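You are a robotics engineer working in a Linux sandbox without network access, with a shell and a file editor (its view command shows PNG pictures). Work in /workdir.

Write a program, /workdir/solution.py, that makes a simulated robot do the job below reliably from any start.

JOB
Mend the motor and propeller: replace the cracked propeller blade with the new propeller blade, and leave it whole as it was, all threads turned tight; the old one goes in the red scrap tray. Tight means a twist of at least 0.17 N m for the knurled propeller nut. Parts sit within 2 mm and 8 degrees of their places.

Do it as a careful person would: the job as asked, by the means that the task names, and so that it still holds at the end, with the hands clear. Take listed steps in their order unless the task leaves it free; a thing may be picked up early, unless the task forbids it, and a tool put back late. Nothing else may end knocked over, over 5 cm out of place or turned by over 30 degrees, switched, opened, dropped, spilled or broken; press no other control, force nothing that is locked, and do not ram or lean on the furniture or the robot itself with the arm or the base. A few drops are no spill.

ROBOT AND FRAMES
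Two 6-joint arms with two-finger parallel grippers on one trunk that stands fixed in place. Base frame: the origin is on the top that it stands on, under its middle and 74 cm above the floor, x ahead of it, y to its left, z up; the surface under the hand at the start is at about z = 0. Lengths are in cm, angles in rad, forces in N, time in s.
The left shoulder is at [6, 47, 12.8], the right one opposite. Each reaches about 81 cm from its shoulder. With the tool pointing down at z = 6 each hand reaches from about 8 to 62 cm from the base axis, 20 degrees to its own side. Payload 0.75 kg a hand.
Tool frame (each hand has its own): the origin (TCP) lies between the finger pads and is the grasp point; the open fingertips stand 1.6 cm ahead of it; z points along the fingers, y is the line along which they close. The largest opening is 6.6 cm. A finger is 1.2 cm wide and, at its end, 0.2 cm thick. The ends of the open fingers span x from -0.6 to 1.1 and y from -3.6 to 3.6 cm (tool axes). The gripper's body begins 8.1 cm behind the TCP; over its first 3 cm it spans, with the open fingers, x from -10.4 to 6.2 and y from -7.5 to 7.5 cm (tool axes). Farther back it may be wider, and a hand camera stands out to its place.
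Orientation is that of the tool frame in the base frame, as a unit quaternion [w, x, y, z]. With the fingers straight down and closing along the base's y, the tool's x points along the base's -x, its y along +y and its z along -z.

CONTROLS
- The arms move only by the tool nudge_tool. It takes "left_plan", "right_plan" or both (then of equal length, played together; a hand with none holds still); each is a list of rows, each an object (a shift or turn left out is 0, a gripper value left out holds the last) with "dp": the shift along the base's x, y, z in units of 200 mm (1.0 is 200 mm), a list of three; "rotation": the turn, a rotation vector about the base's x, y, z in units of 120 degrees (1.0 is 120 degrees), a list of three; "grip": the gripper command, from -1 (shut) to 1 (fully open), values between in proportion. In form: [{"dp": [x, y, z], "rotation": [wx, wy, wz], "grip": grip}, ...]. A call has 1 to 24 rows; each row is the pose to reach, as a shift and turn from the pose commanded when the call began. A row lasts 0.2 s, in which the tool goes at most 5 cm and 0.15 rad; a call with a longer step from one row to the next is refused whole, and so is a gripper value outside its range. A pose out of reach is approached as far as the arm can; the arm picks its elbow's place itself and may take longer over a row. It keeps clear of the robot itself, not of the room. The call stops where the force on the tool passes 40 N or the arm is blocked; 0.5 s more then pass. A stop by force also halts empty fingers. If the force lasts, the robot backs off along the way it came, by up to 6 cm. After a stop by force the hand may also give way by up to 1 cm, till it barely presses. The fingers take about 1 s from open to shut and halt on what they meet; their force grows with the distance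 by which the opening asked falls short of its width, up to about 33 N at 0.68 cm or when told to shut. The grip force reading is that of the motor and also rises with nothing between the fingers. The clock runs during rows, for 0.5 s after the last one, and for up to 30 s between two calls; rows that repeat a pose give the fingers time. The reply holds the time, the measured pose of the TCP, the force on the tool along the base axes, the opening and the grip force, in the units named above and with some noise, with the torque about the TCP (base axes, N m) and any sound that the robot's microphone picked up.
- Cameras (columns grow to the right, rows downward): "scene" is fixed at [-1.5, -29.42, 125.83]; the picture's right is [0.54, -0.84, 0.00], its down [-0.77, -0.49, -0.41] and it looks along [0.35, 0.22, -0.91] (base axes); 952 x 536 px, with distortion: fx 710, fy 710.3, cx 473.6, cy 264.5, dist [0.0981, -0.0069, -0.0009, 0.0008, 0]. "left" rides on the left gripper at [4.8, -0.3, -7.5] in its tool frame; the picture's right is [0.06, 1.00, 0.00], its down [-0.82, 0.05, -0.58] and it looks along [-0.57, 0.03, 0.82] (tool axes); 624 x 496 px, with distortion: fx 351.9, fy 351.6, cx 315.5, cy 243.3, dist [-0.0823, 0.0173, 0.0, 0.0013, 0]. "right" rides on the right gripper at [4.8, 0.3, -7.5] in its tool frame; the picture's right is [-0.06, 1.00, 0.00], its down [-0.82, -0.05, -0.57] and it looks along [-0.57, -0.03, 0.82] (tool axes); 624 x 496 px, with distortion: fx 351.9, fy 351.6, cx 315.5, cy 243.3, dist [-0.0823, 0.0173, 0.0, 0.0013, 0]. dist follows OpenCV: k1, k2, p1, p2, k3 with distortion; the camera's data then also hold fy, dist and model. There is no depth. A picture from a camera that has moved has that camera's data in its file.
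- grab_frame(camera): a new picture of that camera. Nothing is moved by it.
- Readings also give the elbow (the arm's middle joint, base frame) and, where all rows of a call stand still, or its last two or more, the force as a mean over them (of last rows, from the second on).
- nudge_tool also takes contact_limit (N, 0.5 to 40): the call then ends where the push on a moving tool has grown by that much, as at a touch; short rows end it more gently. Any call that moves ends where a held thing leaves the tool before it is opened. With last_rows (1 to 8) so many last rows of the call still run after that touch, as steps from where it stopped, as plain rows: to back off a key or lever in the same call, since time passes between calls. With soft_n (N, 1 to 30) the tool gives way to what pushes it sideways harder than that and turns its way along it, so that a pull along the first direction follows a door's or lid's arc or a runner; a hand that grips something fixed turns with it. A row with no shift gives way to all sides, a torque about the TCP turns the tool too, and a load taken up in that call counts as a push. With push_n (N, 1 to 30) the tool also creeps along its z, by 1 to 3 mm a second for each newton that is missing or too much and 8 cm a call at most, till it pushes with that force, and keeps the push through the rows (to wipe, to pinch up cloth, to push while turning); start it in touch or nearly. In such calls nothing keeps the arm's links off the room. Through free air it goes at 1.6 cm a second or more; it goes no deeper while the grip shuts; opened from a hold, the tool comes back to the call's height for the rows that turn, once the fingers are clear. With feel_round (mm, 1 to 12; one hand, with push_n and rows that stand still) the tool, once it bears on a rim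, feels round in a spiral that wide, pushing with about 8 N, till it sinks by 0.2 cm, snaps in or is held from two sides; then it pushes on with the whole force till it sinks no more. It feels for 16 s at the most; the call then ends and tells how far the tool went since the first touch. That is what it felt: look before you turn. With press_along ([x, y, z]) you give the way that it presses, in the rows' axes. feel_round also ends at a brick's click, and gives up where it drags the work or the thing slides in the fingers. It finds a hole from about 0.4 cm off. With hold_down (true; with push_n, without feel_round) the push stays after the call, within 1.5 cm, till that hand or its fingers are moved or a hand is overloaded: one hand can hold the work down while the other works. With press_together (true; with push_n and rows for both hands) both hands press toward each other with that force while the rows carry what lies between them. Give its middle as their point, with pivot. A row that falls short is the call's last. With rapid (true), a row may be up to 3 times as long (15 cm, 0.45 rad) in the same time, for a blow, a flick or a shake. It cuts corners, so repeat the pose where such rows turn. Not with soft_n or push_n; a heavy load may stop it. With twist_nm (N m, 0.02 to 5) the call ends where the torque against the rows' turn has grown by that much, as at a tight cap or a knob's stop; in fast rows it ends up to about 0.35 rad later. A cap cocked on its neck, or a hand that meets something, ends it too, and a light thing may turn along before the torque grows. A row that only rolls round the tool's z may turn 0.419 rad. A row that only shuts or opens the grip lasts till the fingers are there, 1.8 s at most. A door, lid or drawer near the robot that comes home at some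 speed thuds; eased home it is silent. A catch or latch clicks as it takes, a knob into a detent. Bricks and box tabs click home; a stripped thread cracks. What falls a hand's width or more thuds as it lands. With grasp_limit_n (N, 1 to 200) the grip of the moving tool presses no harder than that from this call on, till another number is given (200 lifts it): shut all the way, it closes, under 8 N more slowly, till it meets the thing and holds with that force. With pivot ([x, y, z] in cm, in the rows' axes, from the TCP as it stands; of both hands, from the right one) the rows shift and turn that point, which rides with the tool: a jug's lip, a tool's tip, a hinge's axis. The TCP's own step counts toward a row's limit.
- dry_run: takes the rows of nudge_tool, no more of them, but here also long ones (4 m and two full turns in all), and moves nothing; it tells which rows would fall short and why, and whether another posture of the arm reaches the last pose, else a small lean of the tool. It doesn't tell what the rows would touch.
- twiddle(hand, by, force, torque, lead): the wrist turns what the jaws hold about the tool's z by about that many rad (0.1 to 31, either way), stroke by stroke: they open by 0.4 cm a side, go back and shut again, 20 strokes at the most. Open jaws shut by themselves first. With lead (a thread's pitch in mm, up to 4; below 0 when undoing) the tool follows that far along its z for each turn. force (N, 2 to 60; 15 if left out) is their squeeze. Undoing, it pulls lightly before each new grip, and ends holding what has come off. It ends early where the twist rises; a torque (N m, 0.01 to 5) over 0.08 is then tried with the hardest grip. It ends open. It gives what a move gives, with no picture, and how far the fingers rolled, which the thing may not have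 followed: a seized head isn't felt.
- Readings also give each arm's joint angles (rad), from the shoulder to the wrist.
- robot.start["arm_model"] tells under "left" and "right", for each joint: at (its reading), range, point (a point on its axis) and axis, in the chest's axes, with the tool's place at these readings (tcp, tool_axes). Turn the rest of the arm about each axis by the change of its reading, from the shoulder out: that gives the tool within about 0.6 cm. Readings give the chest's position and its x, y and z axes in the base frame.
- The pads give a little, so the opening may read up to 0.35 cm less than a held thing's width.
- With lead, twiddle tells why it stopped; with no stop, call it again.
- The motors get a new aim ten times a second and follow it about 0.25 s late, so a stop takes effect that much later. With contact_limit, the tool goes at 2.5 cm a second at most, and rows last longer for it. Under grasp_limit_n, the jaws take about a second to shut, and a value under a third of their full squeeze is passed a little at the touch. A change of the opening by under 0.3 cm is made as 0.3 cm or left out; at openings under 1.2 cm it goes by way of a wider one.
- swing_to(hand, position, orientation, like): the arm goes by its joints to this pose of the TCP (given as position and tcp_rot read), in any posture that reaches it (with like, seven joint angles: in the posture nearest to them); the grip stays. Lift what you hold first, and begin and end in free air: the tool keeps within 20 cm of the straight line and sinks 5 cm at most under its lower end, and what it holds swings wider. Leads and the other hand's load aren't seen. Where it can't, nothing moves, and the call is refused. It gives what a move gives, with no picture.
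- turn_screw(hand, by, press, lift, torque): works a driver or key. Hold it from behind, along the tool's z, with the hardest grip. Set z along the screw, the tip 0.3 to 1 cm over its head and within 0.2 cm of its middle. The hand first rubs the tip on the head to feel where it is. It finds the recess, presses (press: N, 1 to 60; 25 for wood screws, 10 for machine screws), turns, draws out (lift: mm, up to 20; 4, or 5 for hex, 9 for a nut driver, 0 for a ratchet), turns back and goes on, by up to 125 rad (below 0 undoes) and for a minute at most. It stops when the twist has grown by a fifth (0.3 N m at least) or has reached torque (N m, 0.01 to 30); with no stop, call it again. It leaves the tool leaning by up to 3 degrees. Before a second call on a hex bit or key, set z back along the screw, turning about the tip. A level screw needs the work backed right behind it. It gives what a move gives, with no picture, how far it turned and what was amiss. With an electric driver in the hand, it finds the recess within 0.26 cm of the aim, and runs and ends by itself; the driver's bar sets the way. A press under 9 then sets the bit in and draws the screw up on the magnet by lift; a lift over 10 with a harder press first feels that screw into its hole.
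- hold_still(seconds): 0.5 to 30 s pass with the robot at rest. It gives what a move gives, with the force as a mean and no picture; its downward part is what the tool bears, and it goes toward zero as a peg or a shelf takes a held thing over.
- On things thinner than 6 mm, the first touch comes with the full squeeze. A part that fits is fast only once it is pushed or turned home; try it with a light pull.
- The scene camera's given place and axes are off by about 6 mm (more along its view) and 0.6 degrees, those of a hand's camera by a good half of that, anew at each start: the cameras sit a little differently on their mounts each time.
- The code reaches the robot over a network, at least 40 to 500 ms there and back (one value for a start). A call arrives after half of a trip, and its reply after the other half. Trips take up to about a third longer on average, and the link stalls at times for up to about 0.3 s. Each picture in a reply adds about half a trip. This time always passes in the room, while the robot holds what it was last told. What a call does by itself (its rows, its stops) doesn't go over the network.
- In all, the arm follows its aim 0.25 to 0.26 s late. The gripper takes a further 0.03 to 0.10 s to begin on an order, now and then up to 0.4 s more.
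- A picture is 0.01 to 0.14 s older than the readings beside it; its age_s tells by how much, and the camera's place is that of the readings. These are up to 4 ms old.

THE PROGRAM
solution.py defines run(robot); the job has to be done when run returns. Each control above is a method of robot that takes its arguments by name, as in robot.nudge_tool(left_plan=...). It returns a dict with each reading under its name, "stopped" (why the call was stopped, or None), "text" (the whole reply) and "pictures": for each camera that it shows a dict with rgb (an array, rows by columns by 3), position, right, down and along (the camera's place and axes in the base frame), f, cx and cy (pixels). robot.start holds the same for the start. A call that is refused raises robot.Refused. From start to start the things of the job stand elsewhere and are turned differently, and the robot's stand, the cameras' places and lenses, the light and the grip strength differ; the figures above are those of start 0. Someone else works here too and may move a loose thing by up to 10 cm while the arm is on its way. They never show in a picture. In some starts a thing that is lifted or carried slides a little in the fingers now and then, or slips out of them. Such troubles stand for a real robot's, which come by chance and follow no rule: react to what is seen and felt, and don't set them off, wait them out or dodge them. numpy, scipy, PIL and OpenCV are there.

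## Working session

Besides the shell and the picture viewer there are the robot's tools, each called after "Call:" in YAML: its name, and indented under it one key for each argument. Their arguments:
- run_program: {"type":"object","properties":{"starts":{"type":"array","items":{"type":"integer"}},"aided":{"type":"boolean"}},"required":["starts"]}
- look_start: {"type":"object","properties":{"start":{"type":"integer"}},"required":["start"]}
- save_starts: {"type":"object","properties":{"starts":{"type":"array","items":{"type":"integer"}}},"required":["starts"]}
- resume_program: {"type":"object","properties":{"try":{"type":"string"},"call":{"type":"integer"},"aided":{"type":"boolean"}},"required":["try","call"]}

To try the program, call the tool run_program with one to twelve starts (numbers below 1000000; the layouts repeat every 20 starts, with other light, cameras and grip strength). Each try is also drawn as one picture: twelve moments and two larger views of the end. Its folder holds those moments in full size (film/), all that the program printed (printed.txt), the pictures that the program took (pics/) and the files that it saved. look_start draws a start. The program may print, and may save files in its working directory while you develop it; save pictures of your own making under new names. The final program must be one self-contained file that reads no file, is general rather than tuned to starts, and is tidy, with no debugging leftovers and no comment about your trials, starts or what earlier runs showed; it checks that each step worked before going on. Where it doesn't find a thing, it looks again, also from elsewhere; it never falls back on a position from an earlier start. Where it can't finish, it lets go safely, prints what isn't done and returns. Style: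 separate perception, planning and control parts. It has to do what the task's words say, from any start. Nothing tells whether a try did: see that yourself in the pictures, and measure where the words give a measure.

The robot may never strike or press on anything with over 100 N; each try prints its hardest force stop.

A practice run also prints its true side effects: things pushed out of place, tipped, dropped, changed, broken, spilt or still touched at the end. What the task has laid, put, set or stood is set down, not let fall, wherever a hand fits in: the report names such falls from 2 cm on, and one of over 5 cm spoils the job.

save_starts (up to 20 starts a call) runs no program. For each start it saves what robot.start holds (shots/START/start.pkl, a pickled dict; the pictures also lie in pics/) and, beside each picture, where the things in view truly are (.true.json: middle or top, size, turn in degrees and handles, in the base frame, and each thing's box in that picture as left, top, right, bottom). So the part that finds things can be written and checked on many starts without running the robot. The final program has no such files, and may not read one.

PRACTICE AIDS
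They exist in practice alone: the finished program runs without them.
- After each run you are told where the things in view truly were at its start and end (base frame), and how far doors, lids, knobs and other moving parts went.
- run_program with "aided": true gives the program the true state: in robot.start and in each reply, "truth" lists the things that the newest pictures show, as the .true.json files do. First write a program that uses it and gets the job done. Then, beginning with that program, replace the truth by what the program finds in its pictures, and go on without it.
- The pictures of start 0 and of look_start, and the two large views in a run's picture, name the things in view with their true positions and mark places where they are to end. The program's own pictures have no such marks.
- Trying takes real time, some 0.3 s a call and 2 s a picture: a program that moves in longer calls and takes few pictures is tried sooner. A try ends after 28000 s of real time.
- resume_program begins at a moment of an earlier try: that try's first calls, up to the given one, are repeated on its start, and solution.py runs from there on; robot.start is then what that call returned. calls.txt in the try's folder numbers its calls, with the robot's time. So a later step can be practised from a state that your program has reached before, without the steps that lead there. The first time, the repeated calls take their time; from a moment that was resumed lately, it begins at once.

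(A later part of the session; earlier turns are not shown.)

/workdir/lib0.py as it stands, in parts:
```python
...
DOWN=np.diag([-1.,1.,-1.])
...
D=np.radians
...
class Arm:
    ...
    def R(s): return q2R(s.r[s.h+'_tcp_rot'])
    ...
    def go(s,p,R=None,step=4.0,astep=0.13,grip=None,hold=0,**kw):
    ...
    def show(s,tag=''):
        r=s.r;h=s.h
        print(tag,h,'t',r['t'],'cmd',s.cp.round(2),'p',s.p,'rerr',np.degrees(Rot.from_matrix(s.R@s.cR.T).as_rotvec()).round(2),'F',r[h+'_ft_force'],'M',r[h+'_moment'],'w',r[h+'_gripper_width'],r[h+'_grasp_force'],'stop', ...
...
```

View /workdir/tmp/m.png

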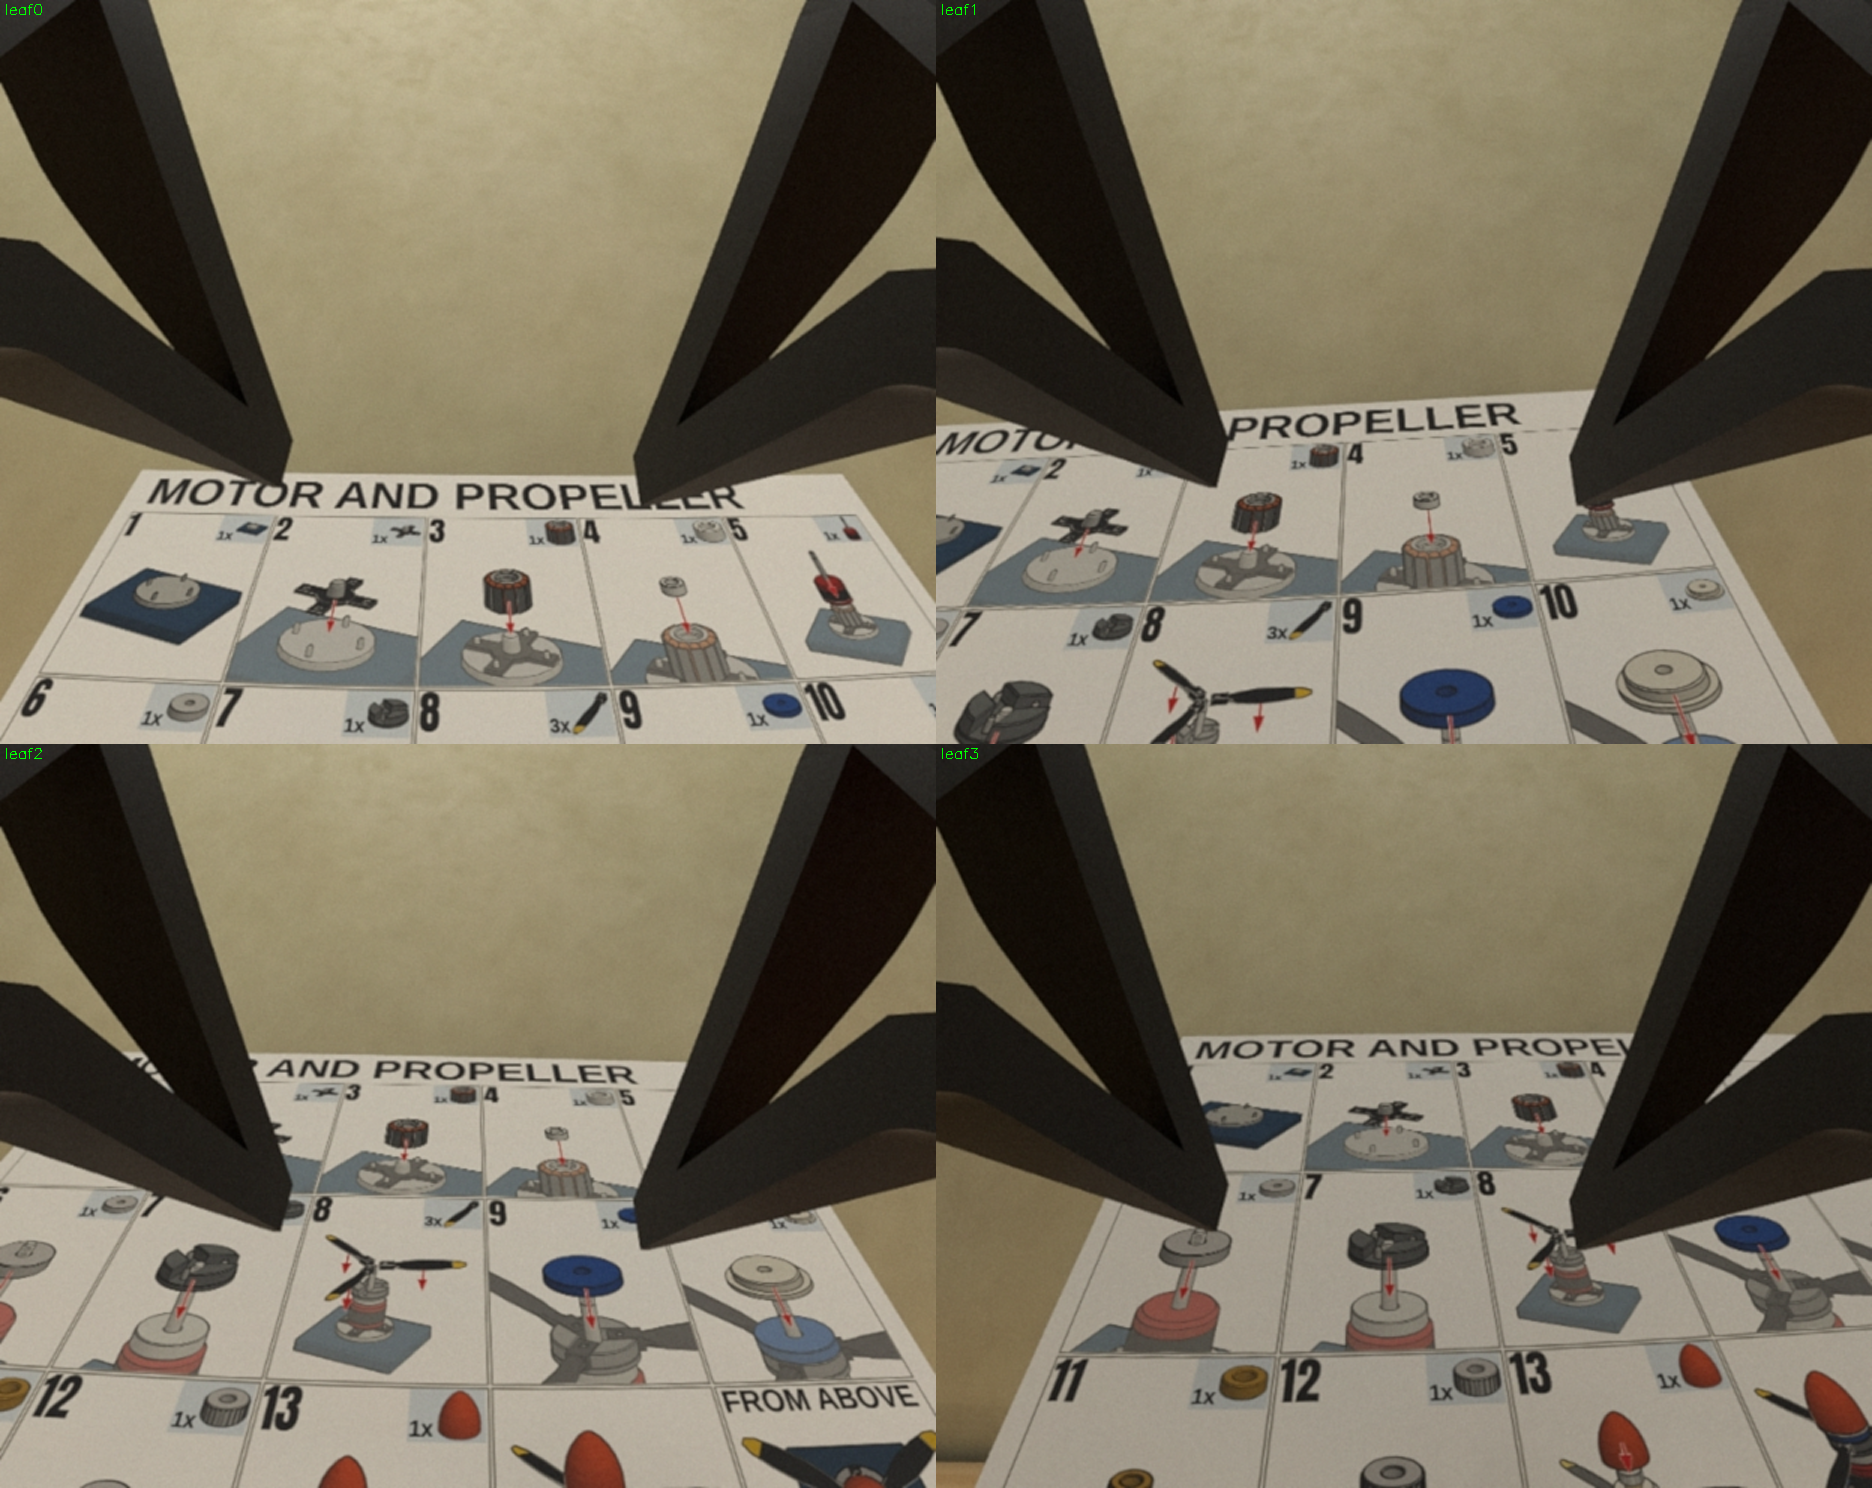

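View /workdir/tmp/m2.png

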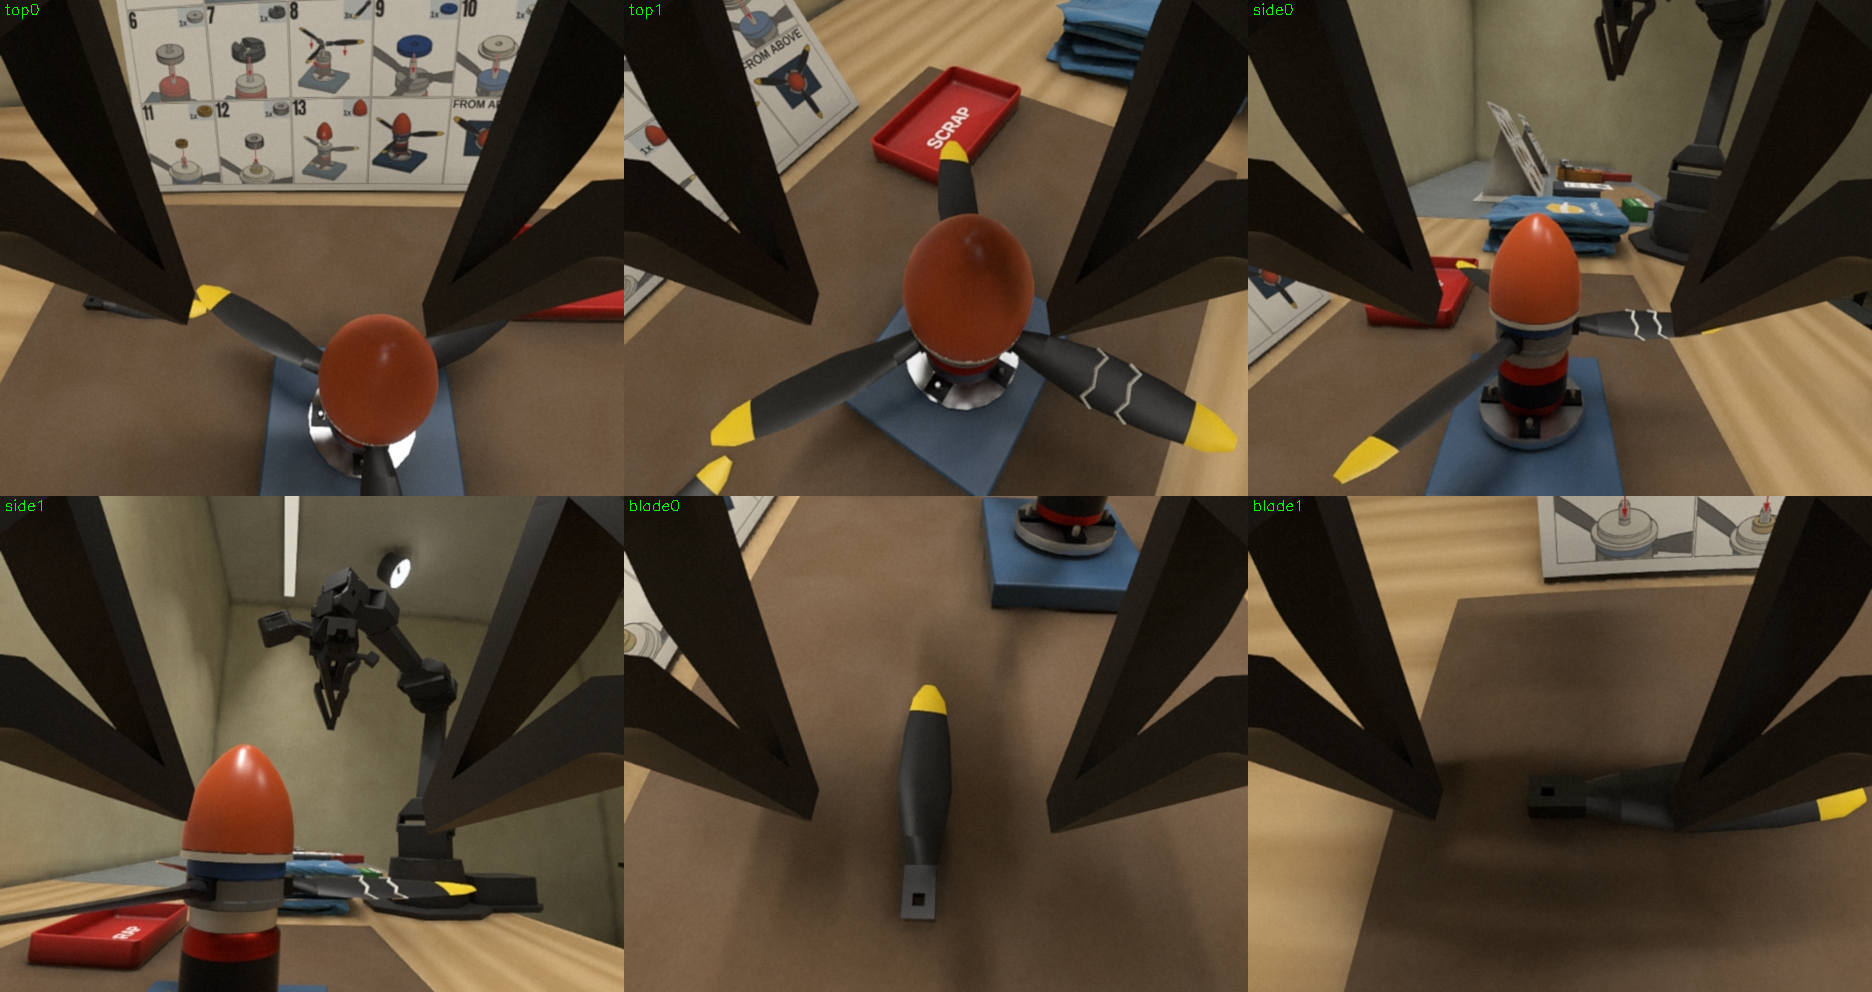

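```bash
cd /workdir; cat > body.py <<'EOF'
def run(robot):
    L=Arm(robot,'left'); R=Arm(robot,'right')
    data=[]
    def rec(a):
        r=dict(a.r); r.pop('pictures',None); r.pop('truth',None)
        data.append((a.h,a.cp.copy(),a.cR.copy(),r))
    rec(R)
    R.go([25,-30,28],DOWN); rec(R)
    rec(L)
    p0=np.array([33,-1.5,22.])
    L.go(p0,DOWN); rec(L)
    for ax in range(3):
        for d in [0.3,0.6,0.9,1.2,1.5,1.6,1.7,1.8,1.5,1.2,0.9,0.6,0.3,0,-0.3,-0.6,-0.9,-1.2,-1.5,-1.6,-1.7,0]:
            p=p0.copy(); p[ax]+=d
            L.go(p,DOWN); rec(L)
    for ax in range(3):
        for d in [1,2,3,4,5,3,1,-1,-3,-5,0]:
            v=np.zeros(3); v[ax]=D(d)
            L.go(p0,Rot.from_rotvec(v).as_matrix()@DOWN); rec(L)
    rng=np.random.default_rng(0)
    for k in range(40):
        L.go(p0+rng.uniform(-2,2,3),Rot.from_rotvec(D(rng.uniform(-4,4,3))).as_matrix()@DOWN,hold=k%2*3); rec(L)
    for k in range(3):
        L.r=robot.hold_still(seconds=2); L.show('hold'); rec(L)
    print(L.r['text'])
    pickle.dump((robot.start['arm_model'],data),open('id.pkl','wb'))
EOF
cat lib0.py body.py > solution.py
```

```text
(no output)
```

Call:
run_program:
  starts: [0,1]
  aided: true

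```text
start 0: the program ran to its end; ended at 132 s after 144 calls; force stops 0; side effects: none; picture: runs/003_start0/film.png
truly, at the start (base frame, cm): black cross mount middle [33.0, -1.5, 4.8], turned -90.0 degrees; red motor bell middle [33.0, -1.5, 8.8], turned -90.0 degrees; silver drive collar middle [33.0, -1.5, 8.2], turned -90.0 degrees; grey propeller hub middle [33.0, -1.5, 9.2], turned 180.0 degrees; propeller blade middle [41.5, 16.4, 1.5], turned -90.0 degrees; propeller blade middle [36.1, -6.8, 9.3], turned -60.0 degrees; propeller blade middle [36.1, 3.8, 9.3], turned 60.0 degrees; blue hub plate middle [33.0, -1.5, 10.1], turned -90.0 degrees; white spinner back plate middle [33.0, -1.5, 10.9], turned -90.0 degrees; orange spinner middle [33.0, -1.5, 13.3], turned -90.0 degrees; cracked propeller blade middle [26.9, -1.5, 9.3], turned -180.0 degrees; red scrap tray top [45.5, -20.5, 1.6], turned 90.0 degrees; motor stand middle [33.0, -1.5, 3.0], turned -90.0 degrees; red scrap tray middle [45.5, -20.5, 2.3], turned -90.0 degrees; motor building board middle [37.0, -1.5, 0.6], turned -90.0 degrees; blue club t-shirt middle [30.0, -48.2, 5.3], its own corners (two of the hem, then the upper outer ends) [[42.1, -46.1, 5.5], [41.7, -52.6, 5.0], [33.0, -55.3, 5.1], [33.5, -41.0, 5.3]], the middle of its top edge [42.6, -48.2, 4.9], 27% lying open
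truly, at the end (base frame, cm): black cross mount middle [33.0, -1.5, 4.8], turned -90.0 degrees; red motor bell middle [33.0, -1.5, 8.8], turned -90.0 degrees; silver drive collar middle [33.0, -1.5, 8.2], turned -90.0 degrees; grey propeller hub middle [33.0, -1.5, 9.2], turned 180.0 degrees; propeller blade middle [41.5, 16.4, 1.5], turned -90.0 degrees; propeller blade middle [36.1, -6.8, 9.3], turned -60.0 degrees; propeller blade middle [36.1, 3.8, 9.3], turned 60.0 degrees; white spinner back plate middle [33.0, -1.5, 10.9], turned -90.0 degrees; orange spinner middle [33.0, -1.5, 13.3], turned -90.0 degrees; cracked propeller blade middle [26.9, -1.5, 9.3], turned -180.0 degrees; red scrap tray top [45.5, -20.5, 1.6], turned 90.0 degrees; motor stand middle [33.0, -1.5, 3.0], turned -90.0 degrees; motor building board middle [37.0, -1.5, 0.6], turned -90.0 degrees; blue club t-shirt middle [30.0, -48.2, 5.3], its own corners (two of the hem, then the upper outer ends) [[42.1, -46.1, 5.5], [41.7, -52.6, 5.0], [33.0, -55.3, 5.1], [33.5, -41.0, 5.3]], the middle of its top edge [42.6, -48.2, 4.9], 27% lying open; folded blue t-shirt middle [31.0, -48.8, 3.1], turned -89.0 degrees; folded blue t-shirt middle [31.8, -48.3, 1.0], turned -91.0 degrees
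] F [7.2, -11.0, 4.8] M [0.15, 0.14, -0.01] w 6.6 0.0 stop None []
 left t 115.6 cmd [33.09 -3.14 23.93] p [31.58  3.58 23.73] rerr [ 3.43  0.01 -2.87] F [-6.1, 10.0, -6.0] M [-0.05, 0.01, -0.04] w 6.6 0.0 stop None []
 left t 117.2 cmd [34.91 -1.14 21.28] p [33.55  5.02 19.81] rerr [ 4.53  0.18 -2.78] F [8.5, -13.0, 5.6] M [0.19, 0.03, -0.01] w 6.6 0.1 stop None []
 left t 117.9 cmd [33.31 -1.09 23.85] p [32.05  5.04 21.81] rerr [ 5.01  0.91 -3.13] F [0.1, 0.7, -4.0] M [-0.21, -0.09, -0.06] w 6.6 0.0 stop None []
 left t 119.5 cmd [31.71 -1.95 20.25] p [30.3   4.36 18.86] rerr [ 4.46  0.32 -2.58] F [5.9, -10.1, 3.2] M [0.11, 0.18, 0.03] w 6.6 0.2 stop None []
 left t 120.5 cmd [34.49 -1.61 23.65] p [32.75  4.77 23.71] rerr [ 2.35 -1.04 -2.95] F [-6.4, 9.7, -5.2] M [-0.08, -0.11, 0.03] w 6.6 0.0 stop None []
 left t 121.9 cmd [31.29 -3.22 23.48] p [29.7   3.18 21.83] rerr [ 4.56  0.41 -3.16] F [7.9, -14.2, 5.0] M [0.11, 0.15, -0.03] w 6.6 0.1 stop None []
 left t 122.6 cmd [33.69 -2.23 22.84] p [32.02  3.92 21.2 ] rerr [ 4.78  0.26 -3.24] F [3.6, -6.8, 1.3] M [0.04, -0.05, 0.01] w 6.6 0.0 stop None []
 left t 124.0 cmd [31.37 -1.18 20.79] p [30.03  5.1  19.32] rerr [ 4.63  0.54 -2.86] F [5.4, -10.6, 3.1] M [0.07, 0.1, -0.02] w 6.6 0.0 stop None []
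hold left t 126.5 cmd [31.37 -1.18 20.79] p [30.    5.1  19.36] rerr [ 4.63  0.54 -2.86] F [4.9, -7.7, 2.3] M [0.08, 0.09, -0.02] w 6.6 0.0 stop None []
hold left t 129.1 cmd [31.37 -1.18 20.79] p [30.    5.09 19.42] rerr [ 4.63  0.54 -2.86] F [4.3, -7.3, 1.6] M [0.08, 0.09, -0.03] w 6.6 0.1 stop None []
hold left t 131.6 cmd [31.37 -1.18 20.79] p [29.99  5.1  19.46] rerr [ 4.52  0.53 -2.86] F [3.6, -6.4, 1.2] M [0.05, 0.07, -0.01] w 6.6 0.1 stop None []
t: 131.6
left_position: [29.99, 5.1, 19.46]
left_tcp_rot: [-0.002, -0.009, 0.998, 0.061]
left_ft_force: [3.6, -6.4, 1.2]
left_mean force: [3.93, -7.22, 1.36]
left_moment: [0.05, 0.07, -0.01]
left_gripper_width: 6.6
left_grasp_force: 0.1
left_joint angles: [1.073, 0.548, 0.0, 0.89, -0.056, 1.813, 1.08]
left_elbow: [15.89, 28.81, 35.3]
right_position: [24.95, -30.07, 28.26]
right_tcp_rot: [0.001, 0.001, 1.0, 0.004]
right_ft_force: [0.3, -0.1, -0.4]
right_mean force: [0.15, 0.09, 0.15]
right_moment: [0.0, -0.01, -0.02]
right_gripper_width: 6.6
right_grasp_force: 0.0
right_joint angles: [0.726, -0.337, 0.0, 1.735, 0.005, 1.737, 0.728]
right_elbow: [2.8, -49.79, 43.09]
chest position: [0.0, -0.03, 12.81]
chest axes: [[1.0, 0.0, 0.0], [0.0, 1.0, 0.0], [0.0, 0.0, 1.0]]

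start 1: the program ran to its end; ended at 185 s after 144 calls; force stops 0; side effects: none; picture: runs/003_start1/film.png
truly, at the start (base frame, cm): black cross mount middle [33.0, -6.5, 4.8], turned -90.0 degrees; red motor bell middle [33.0, -6.5, 8.8], turned -90.0 degrees; silver drive collar middle [33.0, -6.5, 8.2], turned -90.0 degrees; grey propeller hub middle [33.0, -6.5, 9.2], turned -180.0 degrees; propeller blade middle [41.5, 11.4, 1.5], turned -90.0 degrees; propeller blade middle [36.1, -11.8, 9.3], turned -60.0 degrees; propeller blade middle [36.1, -1.2, 9.3], turned 60.0 degrees; white spinner back plate middle [33.0, -6.5, 10.9], turned -90.0 degrees; orange spinner middle [33.0, -6.5, 13.3], turned -90.0 degrees; cracked propeller blade middle [26.9, -6.5, 9.3], turned 180.0 degrees; red scrap tray top [35.6, -18.9, 1.6], turned -173.0 degrees; red scrap tray middle [35.6, -18.9, 2.3], turned 7.0 degrees; motor stand middle [33.0, -6.5, 3.0], turned -90.0 degrees; motor building board middle [37.0, -6.5, 0.6], turned -90.0 degrees; blue club t-shirt middle [30.1, -53.2, 5.3], its own corners (two of the hem, then the upper outer ends) [[42.1, -51.1, 5.5], [41.7, -57.6, 5.0], [33.0, -60.2, 5.1], [33.5, -46.0, 5.3]], the middle of its top edge [42.6, -53.2, 4.9], 27% lying open; motor leaflet middle [67.8, -8.3, 13.3], turned -90.0 degrees
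truly, at the end (base frame, cm): black cross mount middle [33.0, -6.5, 4.8], turned -90.0 degrees; red motor bell middle [33.0, -6.5, 8.8], turned -90.0 degrees; silver drive collar middle [33.0, -6.5, 8.2], turned -90.0 degrees; grey propeller hub middle [33.0, -6.5, 9.2], turned -180.0 degrees; propeller blade middle [41.5, 11.4, 1.5], turned -90.0 degrees; propeller blade middle [36.1, -11.8, 9.3], turned -60.0 degrees; propeller blade middle [36.1, -1.2, 9.3], turned 60.0 degrees; blue hub plate middle [33.0, -6.5, 10.1], turned -90.0 degrees; white spinner back plate middle [33.0, -6.5, 10.9], turned -90.0 degrees; orange spinner middle [33.0, -6.5, 13.3], turned -90.0 degrees; cracked propeller blade middle [26.9, -6.5, 9.3], turned 180.0 degrees; red scrap tray top [35.6, -18.9, 1.6], turned -173.0 degrees; motor stand middle [33.0, -6.5, 3.0], turned -90.0 degrees; motor building board middle [37.0, -6.5, 0.6], turned -90.0 degrees; red scrap tray middle [35.6, -18.9, 2.3], turned 7.0 degrees; blue club t-shirt middle [30.1, -53.2, 5.3], its own corners (two of the hem, then the upper outer ends) [[42.1, -51.1, 5.5], [41.7, -57.6, 5.0], [33.0, -60.2, 5.1], [33.5, -46.0, 5.3]], the middle of its top edge [42.6, -53.2, 4.9], 27% lying open
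0.64 -3.19] F [7.4, -11.8, 3.7] M [0.15, 0.13, 0.0] w 6.6 0.0 stop None []
 left t 164.6 cmd [33.09 -3.14 23.93] p [31.91  4.82 24.91] rerr [ 3.78 -0.09 -3.08] F [-4.5, 9.6, -6.1] M [-0.13, -0.03, -0.06] w 6.6 0.0 stop None []
 left t 166.6 cmd [34.91 -1.14 21.28] p [33.79  6.33 20.57] rerr [ 5.11  0.28 -3.14] F [8.8, -12.5, 5.0] M [0.16, 0.11, 0.05] w 6.6 0.0 stop None []
 left t 168.0 cmd [33.31 -1.09 23.85] p [32.4   6.44 22.81] rerr [ 5.58  1.03 -3.36] F [0.3, 0.1, -4.3] M [-0.19, -0.09, -0.04] w 6.6 0.1 stop None []
 left t 169.9 cmd [31.71 -1.95 20.25] p [30.54  5.58 19.85] rerr [ 5.17  0.44 -3.02] F [5.2, -10.5, 3.1] M [0.15, 0.15, 0.01] w 6.6 0.0 stop None []
 left t 171.3 cmd [34.49 -1.61 23.65] p [33.22  6.06 24.64] rerr [ 3.38 -0.83 -3.21] F [-6.9, 10.1, -5.0] M [-0.1, -0.17, 0.01] w 6.6 0.0 stop None []
 left t 173.0 cmd [31.29 -3.22 23.48] p [30.25  4.13 22.71] rerr [ 5.6   0.73 -3.61] F [8.9, -15.1, 6.5] M [0.16, 0.14, -0.02] w 6.6 0.1 stop None []
 left t 174.2 cmd [33.69 -2.23 22.84] p [32.56  5.09 22.19] rerr [ 5.69  0.62 -3.7 ] F [9.1, -12.7, 6.4] M [0.19, 0.11, 0.02] w 6.6 0.1 stop None []
 left t 175.9 cmd [31.37 -1.18 20.79] p [30.25  6.3  20.23] rerr [ 5.41  1.14 -3.08] F [5.6, -12.6, 4.3] M [0.17, 0.14, 0.01] w 6.6 0.0 stop None []
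hold left t 178.9 cmd [31.37 -1.18 20.79] p [30.23  6.31 20.26] rerr [ 5.3   1.02 -3.08] F [6.6, -9.9, 2.8] M [0.14, 0.1, -0.01] w 6.6 0.1 stop None []
hold left t 181.8 cmd [31.37 -1.18 20.79] p [30.24  6.31 20.3 ] rerr [ 5.3   1.14 -3.19] F [5.2, -8.8, 2.9] M [0.1, 0.11, 0.0] w 6.6 0.1 stop None []
hold left t 184.8 cmd [31.37 -1.18 20.79] p [30.22  6.32 20.35] rerr [ 5.19  1.02 -3.19] F [4.2, -6.8, 2.9] M [0.11, 0.11, -0.01] w 6.6 0.1 stop None []
t: 184.8
left_position: [30.22, 6.32, 20.35]
left_tcp_rot: [-0.006, -0.006, 0.998, 0.067]
left_ft_force: [4.2, -6.8, 2.9]
left_mean force: [4.68, -8.02, 2.1]
left_moment: [0.11, 0.11, -0.01]
left_gripper_width: 6.6
left_grasp_force: 0.1
left_joint angles: [1.058, 0.52, 0.0, 0.908, -0.056, 1.836, 1.058]
left_elbow: [15.9, 29.49, 35.91]
right_position: [24.91, -30.18, 28.28]
right_tcp_rot: [0.001, 0.003, 1.0, 0.004]
right_ft_force: [-0.3, 0.4, -0.2]
right_mean force: [0.13, -0.02, 0.05]
right_moment: [0.01, -0.02, 0.01]
right_gripper_width: 6.6
right_grasp_force: 0.0
right_joint angles: [0.724, -0.339, 0.0, 1.735, 0.003, 1.74, 0.73]
right_elbow: [2.7, -49.88, 43.1]
chest position: [0.01, 0.0, 12.8]
chest axes: [[1.0, 0.0, 0.0], [0.0, 1.0, 0.0], [0.0, 0.0, 1.0]]
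```

```bash
cd /workdir; ls runs; head -72 runs/003_start0/printed.txt | cut -c1-170
```

```text
002_start0
003_start0
003_start1
 right t 1.4 cmd [ 25. -30.  28.] p [ 25.25 -29.65  28.12] rerr [0.23 0.   0.  ] F [2.8, 2.1, 3.0] M [0.08, -0.15, 0.0] w 6.6 0.0 stop None []
 left t 2.5 cmd [33.  -1.5 22. ] p [33.2   2.34 23.12] rerr [ 0.34  0.34 -0.11] F [-1.7, 4.2, -0.9] M [-0.04, -0.02, -0.03] w 6.6 0.1 stop None []
 left t 3.3 cmd [33.3 -1.5 22. ] p [33.39  1.98 22.13] rerr [0.8  0.57 0.  ] F [0.0, -0.8, -2.3] M [0.15, 0.1, -0.02] w 6.6 0.0 stop None []
 left t 4.0 cmd [33.6 -1.5 22. ] p [33.54  1.99 22.02] rerr [ 0.8   0.57 -0.11] F [0.6, -1.2, -1.1] M [0.15, 0.1, -0.02] w 6.6 0.1 stop None []
 left t 5.0 cmd [33.9 -1.5 22. ] p [33.65  2.33 23.37] rerr [-0.57 -0.34 -0.11] F [-3.0, 2.9, -0.9] M [-0.19, -0.1, 0.01] w 6.6 0.0 stop None []
 left t 5.7 cmd [34.2 -1.5 22. ] p [33.65  2.35 23.14] rerr [-0.23  0.   -0.11] F [-1.9, 3.0, -1.1] M [-0.18, -0.06, 0.04] w 6.6 0.0 stop None []
 left t 6.5 cmd [34.5 -1.5 22. ] p [33.89  2.42 23.08] rerr [-0.34 -0.11 -0.11] F [-2.2, 4.5, -0.4] M [-0.19, -0.09, 0.01] w 6.6 0.0 stop None []
 left t 7.4 cmd [34.6 -1.5 22. ] p [33.9   2.51 23.03] rerr [-0.23  0.   -0.11] F [-1.2, 0.9, 1.1] M [0.03, 0.07, 0.01] w 6.6 0.1 stop None []
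 left t 8.2 cmd [34.7 -1.5 22. ] p [33.99  2.61 22.88] rerr [ 0.    0.11 -0.11] F [-4.0, 6.4, -2.4] M [0.0, 0.05, 0.02] w 6.6 0.0 stop None []
 left t 8.9 cmd [34.8 -1.5 22. ] p [34.    2.61 22.89] rerr [ 0.    0.11 -0.11] F [-3.3, 5.6, -2.3] M [0.0, 0.03, -0.01] w 6.6 0.0 stop None []
 left t 9.7 cmd [34.5 -1.5 22. ] p [34.13  2.41 21.2 ] rerr [ 1.37  1.03 -0.11] F [6.3, -9.8, 2.4] M [0.12, 0.08, -0.02] w 6.6 0.0 stop None []
 left t 10.6 cmd [34.2 -1.5 22. ] p [33.95  2.41 21.21] rerr [1.37 1.03 0.  ] F [8.9, -12.1, 3.2] M [0.15, 0.12, 0.0] w 6.6 0.0 stop None []
 left t 11.4 cmd [33.9 -1.5 22. ] p [33.66  2.35 21.31] rerr [1.26 0.92 0.  ] F [6.8, -10.8, 4.1] M [-0.03, 0.07, -0.01] w 6.6 0.0 stop None []
 left t 12.2 cmd [33.6 -1.5 22. ] p [33.32  2.33 21.43] rerr [1.26 0.92 0.  ] F [8.7, -13.6, 5.7] M [0.15, 0.11, -0.04] w 6.6 0.1 stop None []
 left t 12.9 cmd [33.3 -1.5 22. ] p [33.07  2.34 21.39] rerr [1.26 0.92 0.  ] F [8.9, -14.6, 5.9] M [0.14, 0.1, 0.0] w 6.6 0.0 stop None []
 left t 13.7 cmd [33.  -1.5 22. ] p [32.7   2.36 21.35] rerr [ 1.26  0.92 -0.11] F [8.7, -13.8, 5.9] M [0.17, 0.12, -0.04] w 6.6 0.0 stop None []
 left t 14.4 cmd [32.7 -1.5 22. ] p [32.45  2.4  21.43] rerr [ 1.26  0.92 -0.11] F [8.8, -13.8, 6.6] M [0.13, 0.13, 0.01] w 6.6 0.1 stop None []
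 left t 15.3 cmd [32.4 -1.5 22. ] p [32.11  2.38 21.33] rerr [ 1.26  0.8  -0.11] F [9.6, -14.0, 5.6] M [0.17, 0.14, 0.01] w 6.6 0.1 stop None []
 left t 16.1 cmd [32.1 -1.5 22. ] p [31.88  2.43 21.34] rerr [1.26 0.8  0.  ] F [8.4, -14.3, 5.9] M [0.15, 0.12, -0.01] w 6.6 0.1 stop None []
 left t 16.8 cmd [31.8 -1.5 22. ] p [31.54  2.43 21.4 ] rerr [1.26 0.8  0.  ] F [8.9, -14.5, 5.5] M [0.14, 0.1, 0.01] w 6.6 0.0 stop None []
 left t 17.6 cmd [31.5 -1.5 22. ] p [31.19  2.4  21.46] rerr [1.26 0.8  0.  ] F [7.4, -14.7, 5.4] M [0.14, 0.13, -0.01] w 6.6 0.0 stop None []
 left t 18.3 cmd [31.4 -1.5 22. ] p [31.08  2.39 21.39] rerr [1.26 0.8  0.  ] F [8.4, -14.0, 5.7] M [0.19, 0.1, -0.02] w 6.6 0.0 stop None []
 left t 19.1 cmd [31.3 -1.5 22. ] p [30.97  2.4  21.42] rerr [ 1.26  0.8  -0.11] F [8.7, -14.2, 7.1] M [0.15, 0.13, -0.02] w 6.6 0.0 stop None []
 left t 19.8 cmd [33.  -1.5 22. ] p [32.3   2.68 22.97] rerr [-0.34 -0.11 -0.11] F [-6.3, 11.9, -7.0] M [-0.18, -0.05, 0.0] w 6.6 0.0 stop None []
 left t 20.6 cmd [33.  -1.2 22. ] p [32.37  2.61 22.14] rerr [ 0.46  0.34 -0.11] F [5.3, -9.0, 5.0] M [0.11, 0.1, 0.01] w 6.6 0.1 stop None []
 left t 21.3 cmd [33.  -0.9 22. ] p [32.48  2.83 21.38] rerr [ 1.38  0.92 -0.11] F [7.8, -13.9, 6.2] M [0.14, 0.11, -0.01] w 6.6 0.1 stop None []
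 left t 22.1 cmd [33.  -0.6 22. ] p [32.44  3.13 21.43] rerr [ 1.15  0.8  -0.11] F [8.4, -14.7, 5.7] M [0.17, 0.1, 0.01] w 6.6 0.0 stop None []
 left t 22.9 cmd [33.  -0.3 22. ] p [32.4   3.45 21.49] rerr [ 1.26  0.8  -0.11] F [8.8, -14.3, 6.9] M [0.15, 0.09, 0.03] w 6.6 0.1 stop None []
 left t 23.7 cmd [33.  0. 22.] p [32.46  3.68 21.46] rerr [1.15 0.8  0.  ] F [8.4, -13.2, 5.4] M [0.17, 0.1, 0.05] w 6.6 0.0 stop None []
 left t 24.4 cmd [33.   0.1 22. ] p [32.55  3.84 21.54] rerr [1.15 0.8  0.  ] F [8.6, -13.7, 5.8] M [0.15, 0.11, 0.04] w 6.6 0.0 stop None []
 left t 25.2 cmd [33.   0.2 22. ] p [32.49  4.   21.54] rerr [1.15 0.8  0.  ] F [7.4, -13.3, 6.1] M [0.12, 0.1, -0.01] w 6.6 0.0 stop None []
 left t 26.0 cmd [33.   0.3 22. ] p [32.49  4.01 21.54] rerr [1.15 0.8  0.  ] F [7.4, -13.7, 6.3] M [0.17, 0.13, -0.03] w 6.6 0.1 stop None []
 left t 26.7 cmd [33.  0. 22.] p [32.51  4.   21.69] rerr [1.03 0.69 0.  ] F [-3.1, 4.1, -5.1] M [-0.18, -0.08, 0.0] w 6.6 0.0 stop None []
 left t 27.5 cmd [33.  -0.3 22. ] p [32.56  3.91 22.83] rerr [-0.11  0.    0.  ] F [-6.2, 10.6, -7.1] M [-0.15, -0.07, -0.02] w 6.6 0.0 stop None []
 left t 28.2 cmd [33.  -0.6 22. ] p [32.58  3.65 23.1 ] rerr [-0.34 -0.11  0.  ] F [-7.1, 11.9, -6.6] M [-0.15, -0.06, -0.02] w 6.6 0.1 stop None []
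 left t 29.0 cmd [33.  -0.9 22. ] p [32.57  3.41 23.09] rerr [-0.34 -0.11  0.  ] F [-6.5, 12.5, -7.5] M [-0.17, -0.06, -0.05] w 6.6 0.1 stop None []
 left t 29.7 cmd [33.  -1.2 22. ] p [32.55  3.07 23.13] rerr [-0.34 -0.11  0.  ] F [-6.5, 10.6, -5.7] M [-0.08, -0.03, -0.02] w 6.6 0.0 stop None []
 left t 30.5 cmd [33.  -1.5 22. ] p [32.43  2.76 23.09] rerr [-0.34 -0.11 -0.11] F [-7.3, 13.4, -7.1] M [-0.17, -0.07, -0.04] w 6.6 0.0 stop None []
 left t 31.2 cmd [33.  -1.8 22. ] p [32.43  2.39 23.04] rerr [-0.34 -0.11 -0.11] F [-7.4, 11.3, -5.6] M [-0.13, -0.05, -0.06] w 6.6 0.0 stop None []
 left t 32.0 cmd [33.  -2.1 22. ] p [32.47  2.18 23.07] rerr [-0.34 -0.11 -0.11] F [-6.8, 12.6, -6.1] M [-0.12, -0.08, -0.03] w 6.6 0.1 stop None []
 left t 32.7 cmd [33.  -2.4 22. ] p [32.45  1.87 23.05] rerr [-0.34 -0.11 -0.11] F [-6.9, 9.9, -5.8] M [-0.17, -0.06, -0.01] w 6.6 0.0 stop None []
 left t 33.5 cmd [33.  -2.7 22. ] p [32.5   1.7  22.95] rerr [-0.23 -0.11 -0.11] F [-5.0, 8.5, -4.2] M [-0.16, -0.08, -0.02] w 6.6 0.0 stop None []
 left t 34.2 cmd [33. -3. 22.] p [32.5   1.68 22.99] rerr [-0.34 -0.11 -0.11] F [-4.8, 8.7, -2.5] M [-0.18, -0.07, -0.02] w 6.6 0.1 stop None []
 left t 34.9 cmd [33.  -3.1 22. ] p [32.49  1.63 22.94] rerr [-0.34 -0.11  0.  ] F [-4.8, 8.5, -4.4] M [-0.21, -0.07, -0.04] w 6.6 0.0 stop None []
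 left t 35.7 cmd [33.  -3.2 22. ] p [32.47  1.54 22.89] rerr [-0.34 -0.11  0.  ] F [-3.9, 7.6, -3.1] M [-0.16, -0.09, -0.03] w 6.6 0.2 stop None []
 left t 36.4 cmd [33.  -1.5 22. ] p [32.3   2.7  21.19] rerr [ 1.49  1.03 -0.11] F [7.6, -13.1, 4.9] M [0.08, 0.07, 0.01] w 6.6 0.0 stop None []
 left t 37.2 cmd [33.  -1.5 22.3] p [32.42  2.74 22.11] rerr [ 0.23  0.23 -0.11] F [7.2, -12.2, 4.3] M [-0.11, -0.09, -0.01] w 6.6 0.1 stop None []
 left t 37.9 cmd [33.  -1.5 22.6] p [32.27  3.   22.61] rerr [ 0.46  0.34 -0.11] F [-5.3, 8.5, -5.5] M [-0.17, -0.12, -0.01] w 6.6 0.1 stop None []
 left t 38.7 cmd [33.  -1.5 22.9] p [32.24  3.08 23.77] rerr [-0.34 -0.11 -0.11] F [-7.9, 11.4, -7.4] M [-0.16, -0.07, 0.02] w 6.6 0.0 stop None []
 left t 39.4 cmd [33.  -1.5 23.2] p [32.27  3.06 24.17] rerr [-0.34 -0.11 -0.11] F [-7.6, 13.2, -7.4] M [-0.12, -0.05, -0.01] w 6.6 0.0 stop None []
 left t 40.2 cmd [33.  -1.5 23.5] p [32.24  3.15 24.44] rerr [-0.34 -0.11 -0.11] F [-7.6, 11.3, -6.6] M [-0.11, -0.05, -0.01] w 6.6 0.1 stop None []
 left t 40.9 cmd [33.  -1.5 23.6] p [32.27  3.11 24.56] rerr [-0.34 -0.11 -0.11] F [-5.8, 12.6, -6.1] M [-0.12, -0.09, 0.0] w 6.6 0.1 stop None []
 left t 41.6 cmd [33.  -1.5 23.7] p [32.3   3.07 24.63] rerr [-0.34 -0.11 -0.11] F [-7.3, 10.8, -7.0] M [-0.15, -0.05, -0.04] w 6.6 0.0 stop None []
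 left t 42.4 cmd [33.  -1.5 23.8] p [32.31  3.06 24.64] rerr [-0.34 -0.11 -0.11] F [-4.2, 6.5, -3.9] M [-0.16, -0.07, 0.04] w 6.6 0.1 stop None []
 left t 43.1 cmd [33.  -1.5 23.5] p [32.42  2.87 23.4 ] rerr [ 0.69  0.46 -0.11] F [5.6, -10.4, 5.0] M [0.18, 0.07, 0.01] w 6.6 0.0 stop None []
 left t 43.9 cmd [33.  -1.5 23.2] p [32.48  2.76 22.41] rerr [ 1.26  0.8  -0.11] F [7.6, -14.6, 5.3] M [0.16, 0.1, -0.01] w 6.6 0.1 stop None []
 left t 44.8 cmd [33.  -1.5 22.9] p [32.5   2.75 22.16] rerr [ 1.26  0.8  -0.11] F [8.5, -13.5, 5.9] M [0.11, 0.11, -0.02] w 6.6 0.0 stop None []
 left t 45.6 cmd [33.  -1.5 22.6] p [32.46  2.78 21.92] rerr [ 1.26  0.8  -0.11] F [9.1, -14.6, 6.5] M [0.19, 0.1, 0.01] w 6.6 0.0 stop None []
 left t 46.3 cmd [33.  -1.5 22.3] p [32.43  2.84 21.7 ] rerr [ 1.26  0.8  -0.11] F [8.1, -14.8, 5.8] M [0.18, 0.1, 0.02] w 6.6 0.0 stop None []
 left t 47.1 cmd [33.  -1.5 22. ] p [32.43  2.81 21.34] rerr [ 1.26  0.8  -0.11] F [8.2, -13.8, 4.9] M [0.17, 0.08, 0.02] w 6.6 0.1 stop None []
 left t 47.8 cmd [33.  -1.5 21.7] p [32.47  2.8  21.09] rerr [ 1.26  0.8  -0.11] F [8.5, -14.1, 5.7] M [0.21, 0.09, -0.01] w 6.6 0.1 stop None []
 left t 48.7 cmd [33.  -1.5 21.4] p [32.49  2.78 20.74] rerr [ 1.26  0.8  -0.11] F [8.2, -14.9, 6.5] M [0.17, 0.07, 0.02] w 6.6 0.1 stop None []
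 left t 49.4 cmd [33.  -1.5 21.1] p [32.48  2.76 20.36] rerr [ 1.26  0.8  -0.11] F [8.4, -14.4, 6.1] M [0.13, 0.09, 0.01] w 6.6 0.0 stop None []
 left t 50.2 cmd [33.  -1.5 20.8] p [32.47  2.8  20.07] rerr [ 1.26  0.8  -0.11] F [7.3, -14.5, 5.4] M [0.18, 0.07, -0.02] w 6.6 0.0 stop None []
 left t 50.9 cmd [33.  -1.5 20.5] p [32.51  2.75 19.76] rerr [ 1.26  0.8  -0.11] F [7.6, -14.1, 5.3] M [0.13, 0.07, 0.01] w 6.6 0.0 stop None []
 left t 51.6 cmd [33.  -1.5 20.4] p [32.49  2.77 19.65] rerr [ 1.26  0.8  -0.11] F [8.5, -13.9, 5.4] M [0.17, 0.09, -0.02] w 6.6 0.0 stop None []
 left t 52.4 cmd [33.  -1.5 20.3] p [32.49  2.78 19.65] rerr [ 1.26  0.8  -0.11] F [7.8, -13.1, 4.4] M [0.17, 0.13, -0.01] w 6.6 0.1 stop None []
 left t 53.1 cmd [33.  -1.5 22. ] p [32.32  3.09 22.84] rerr [-0.34 -0.11 -0.11] F [-7.4, 11.7, -6.4] M [-0.16, -0.11, 0.03] w 6.6 0.1 stop None []
 left t 53.9 cmd [33.  -1.5 22. ] p [32.43  3.18 22.94] rerr [-0.2  -0.12  0.11] F [-6.1, 11.5, -5.8] M [-0.14, -0.02, -0.01] w 6.6 0.1 stop None []
 left t 54.6 cmd [33.  -1.5 22. ] p [32.42  3.17 22.92] rerr [-0.17 -0.    0.11] F [-6.8, 12.0, -5.8] M [-0.17, -0.03, 0.0] w 6.6 0.1 stop None []
 left t 55.4 cmd [33.  -1.5 22. ] p [32.48  3.2  22.92] rerr [-0.59 -0.12  0.34] F [-7.0, 11.4, -6.2] M [-0.23, -0.08, 0.0] w 6.6 0.0 stop None []
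 left t 56.1 cmd [33.  -1.5 22. ] p [32.46  3.23 22.96] rerr [-0.56 -0.12  0.11] F [-6.5, 12.1, -5.0] M [-0.18, -0.02, 0.0] w 6.6 0.1 stop None []
```

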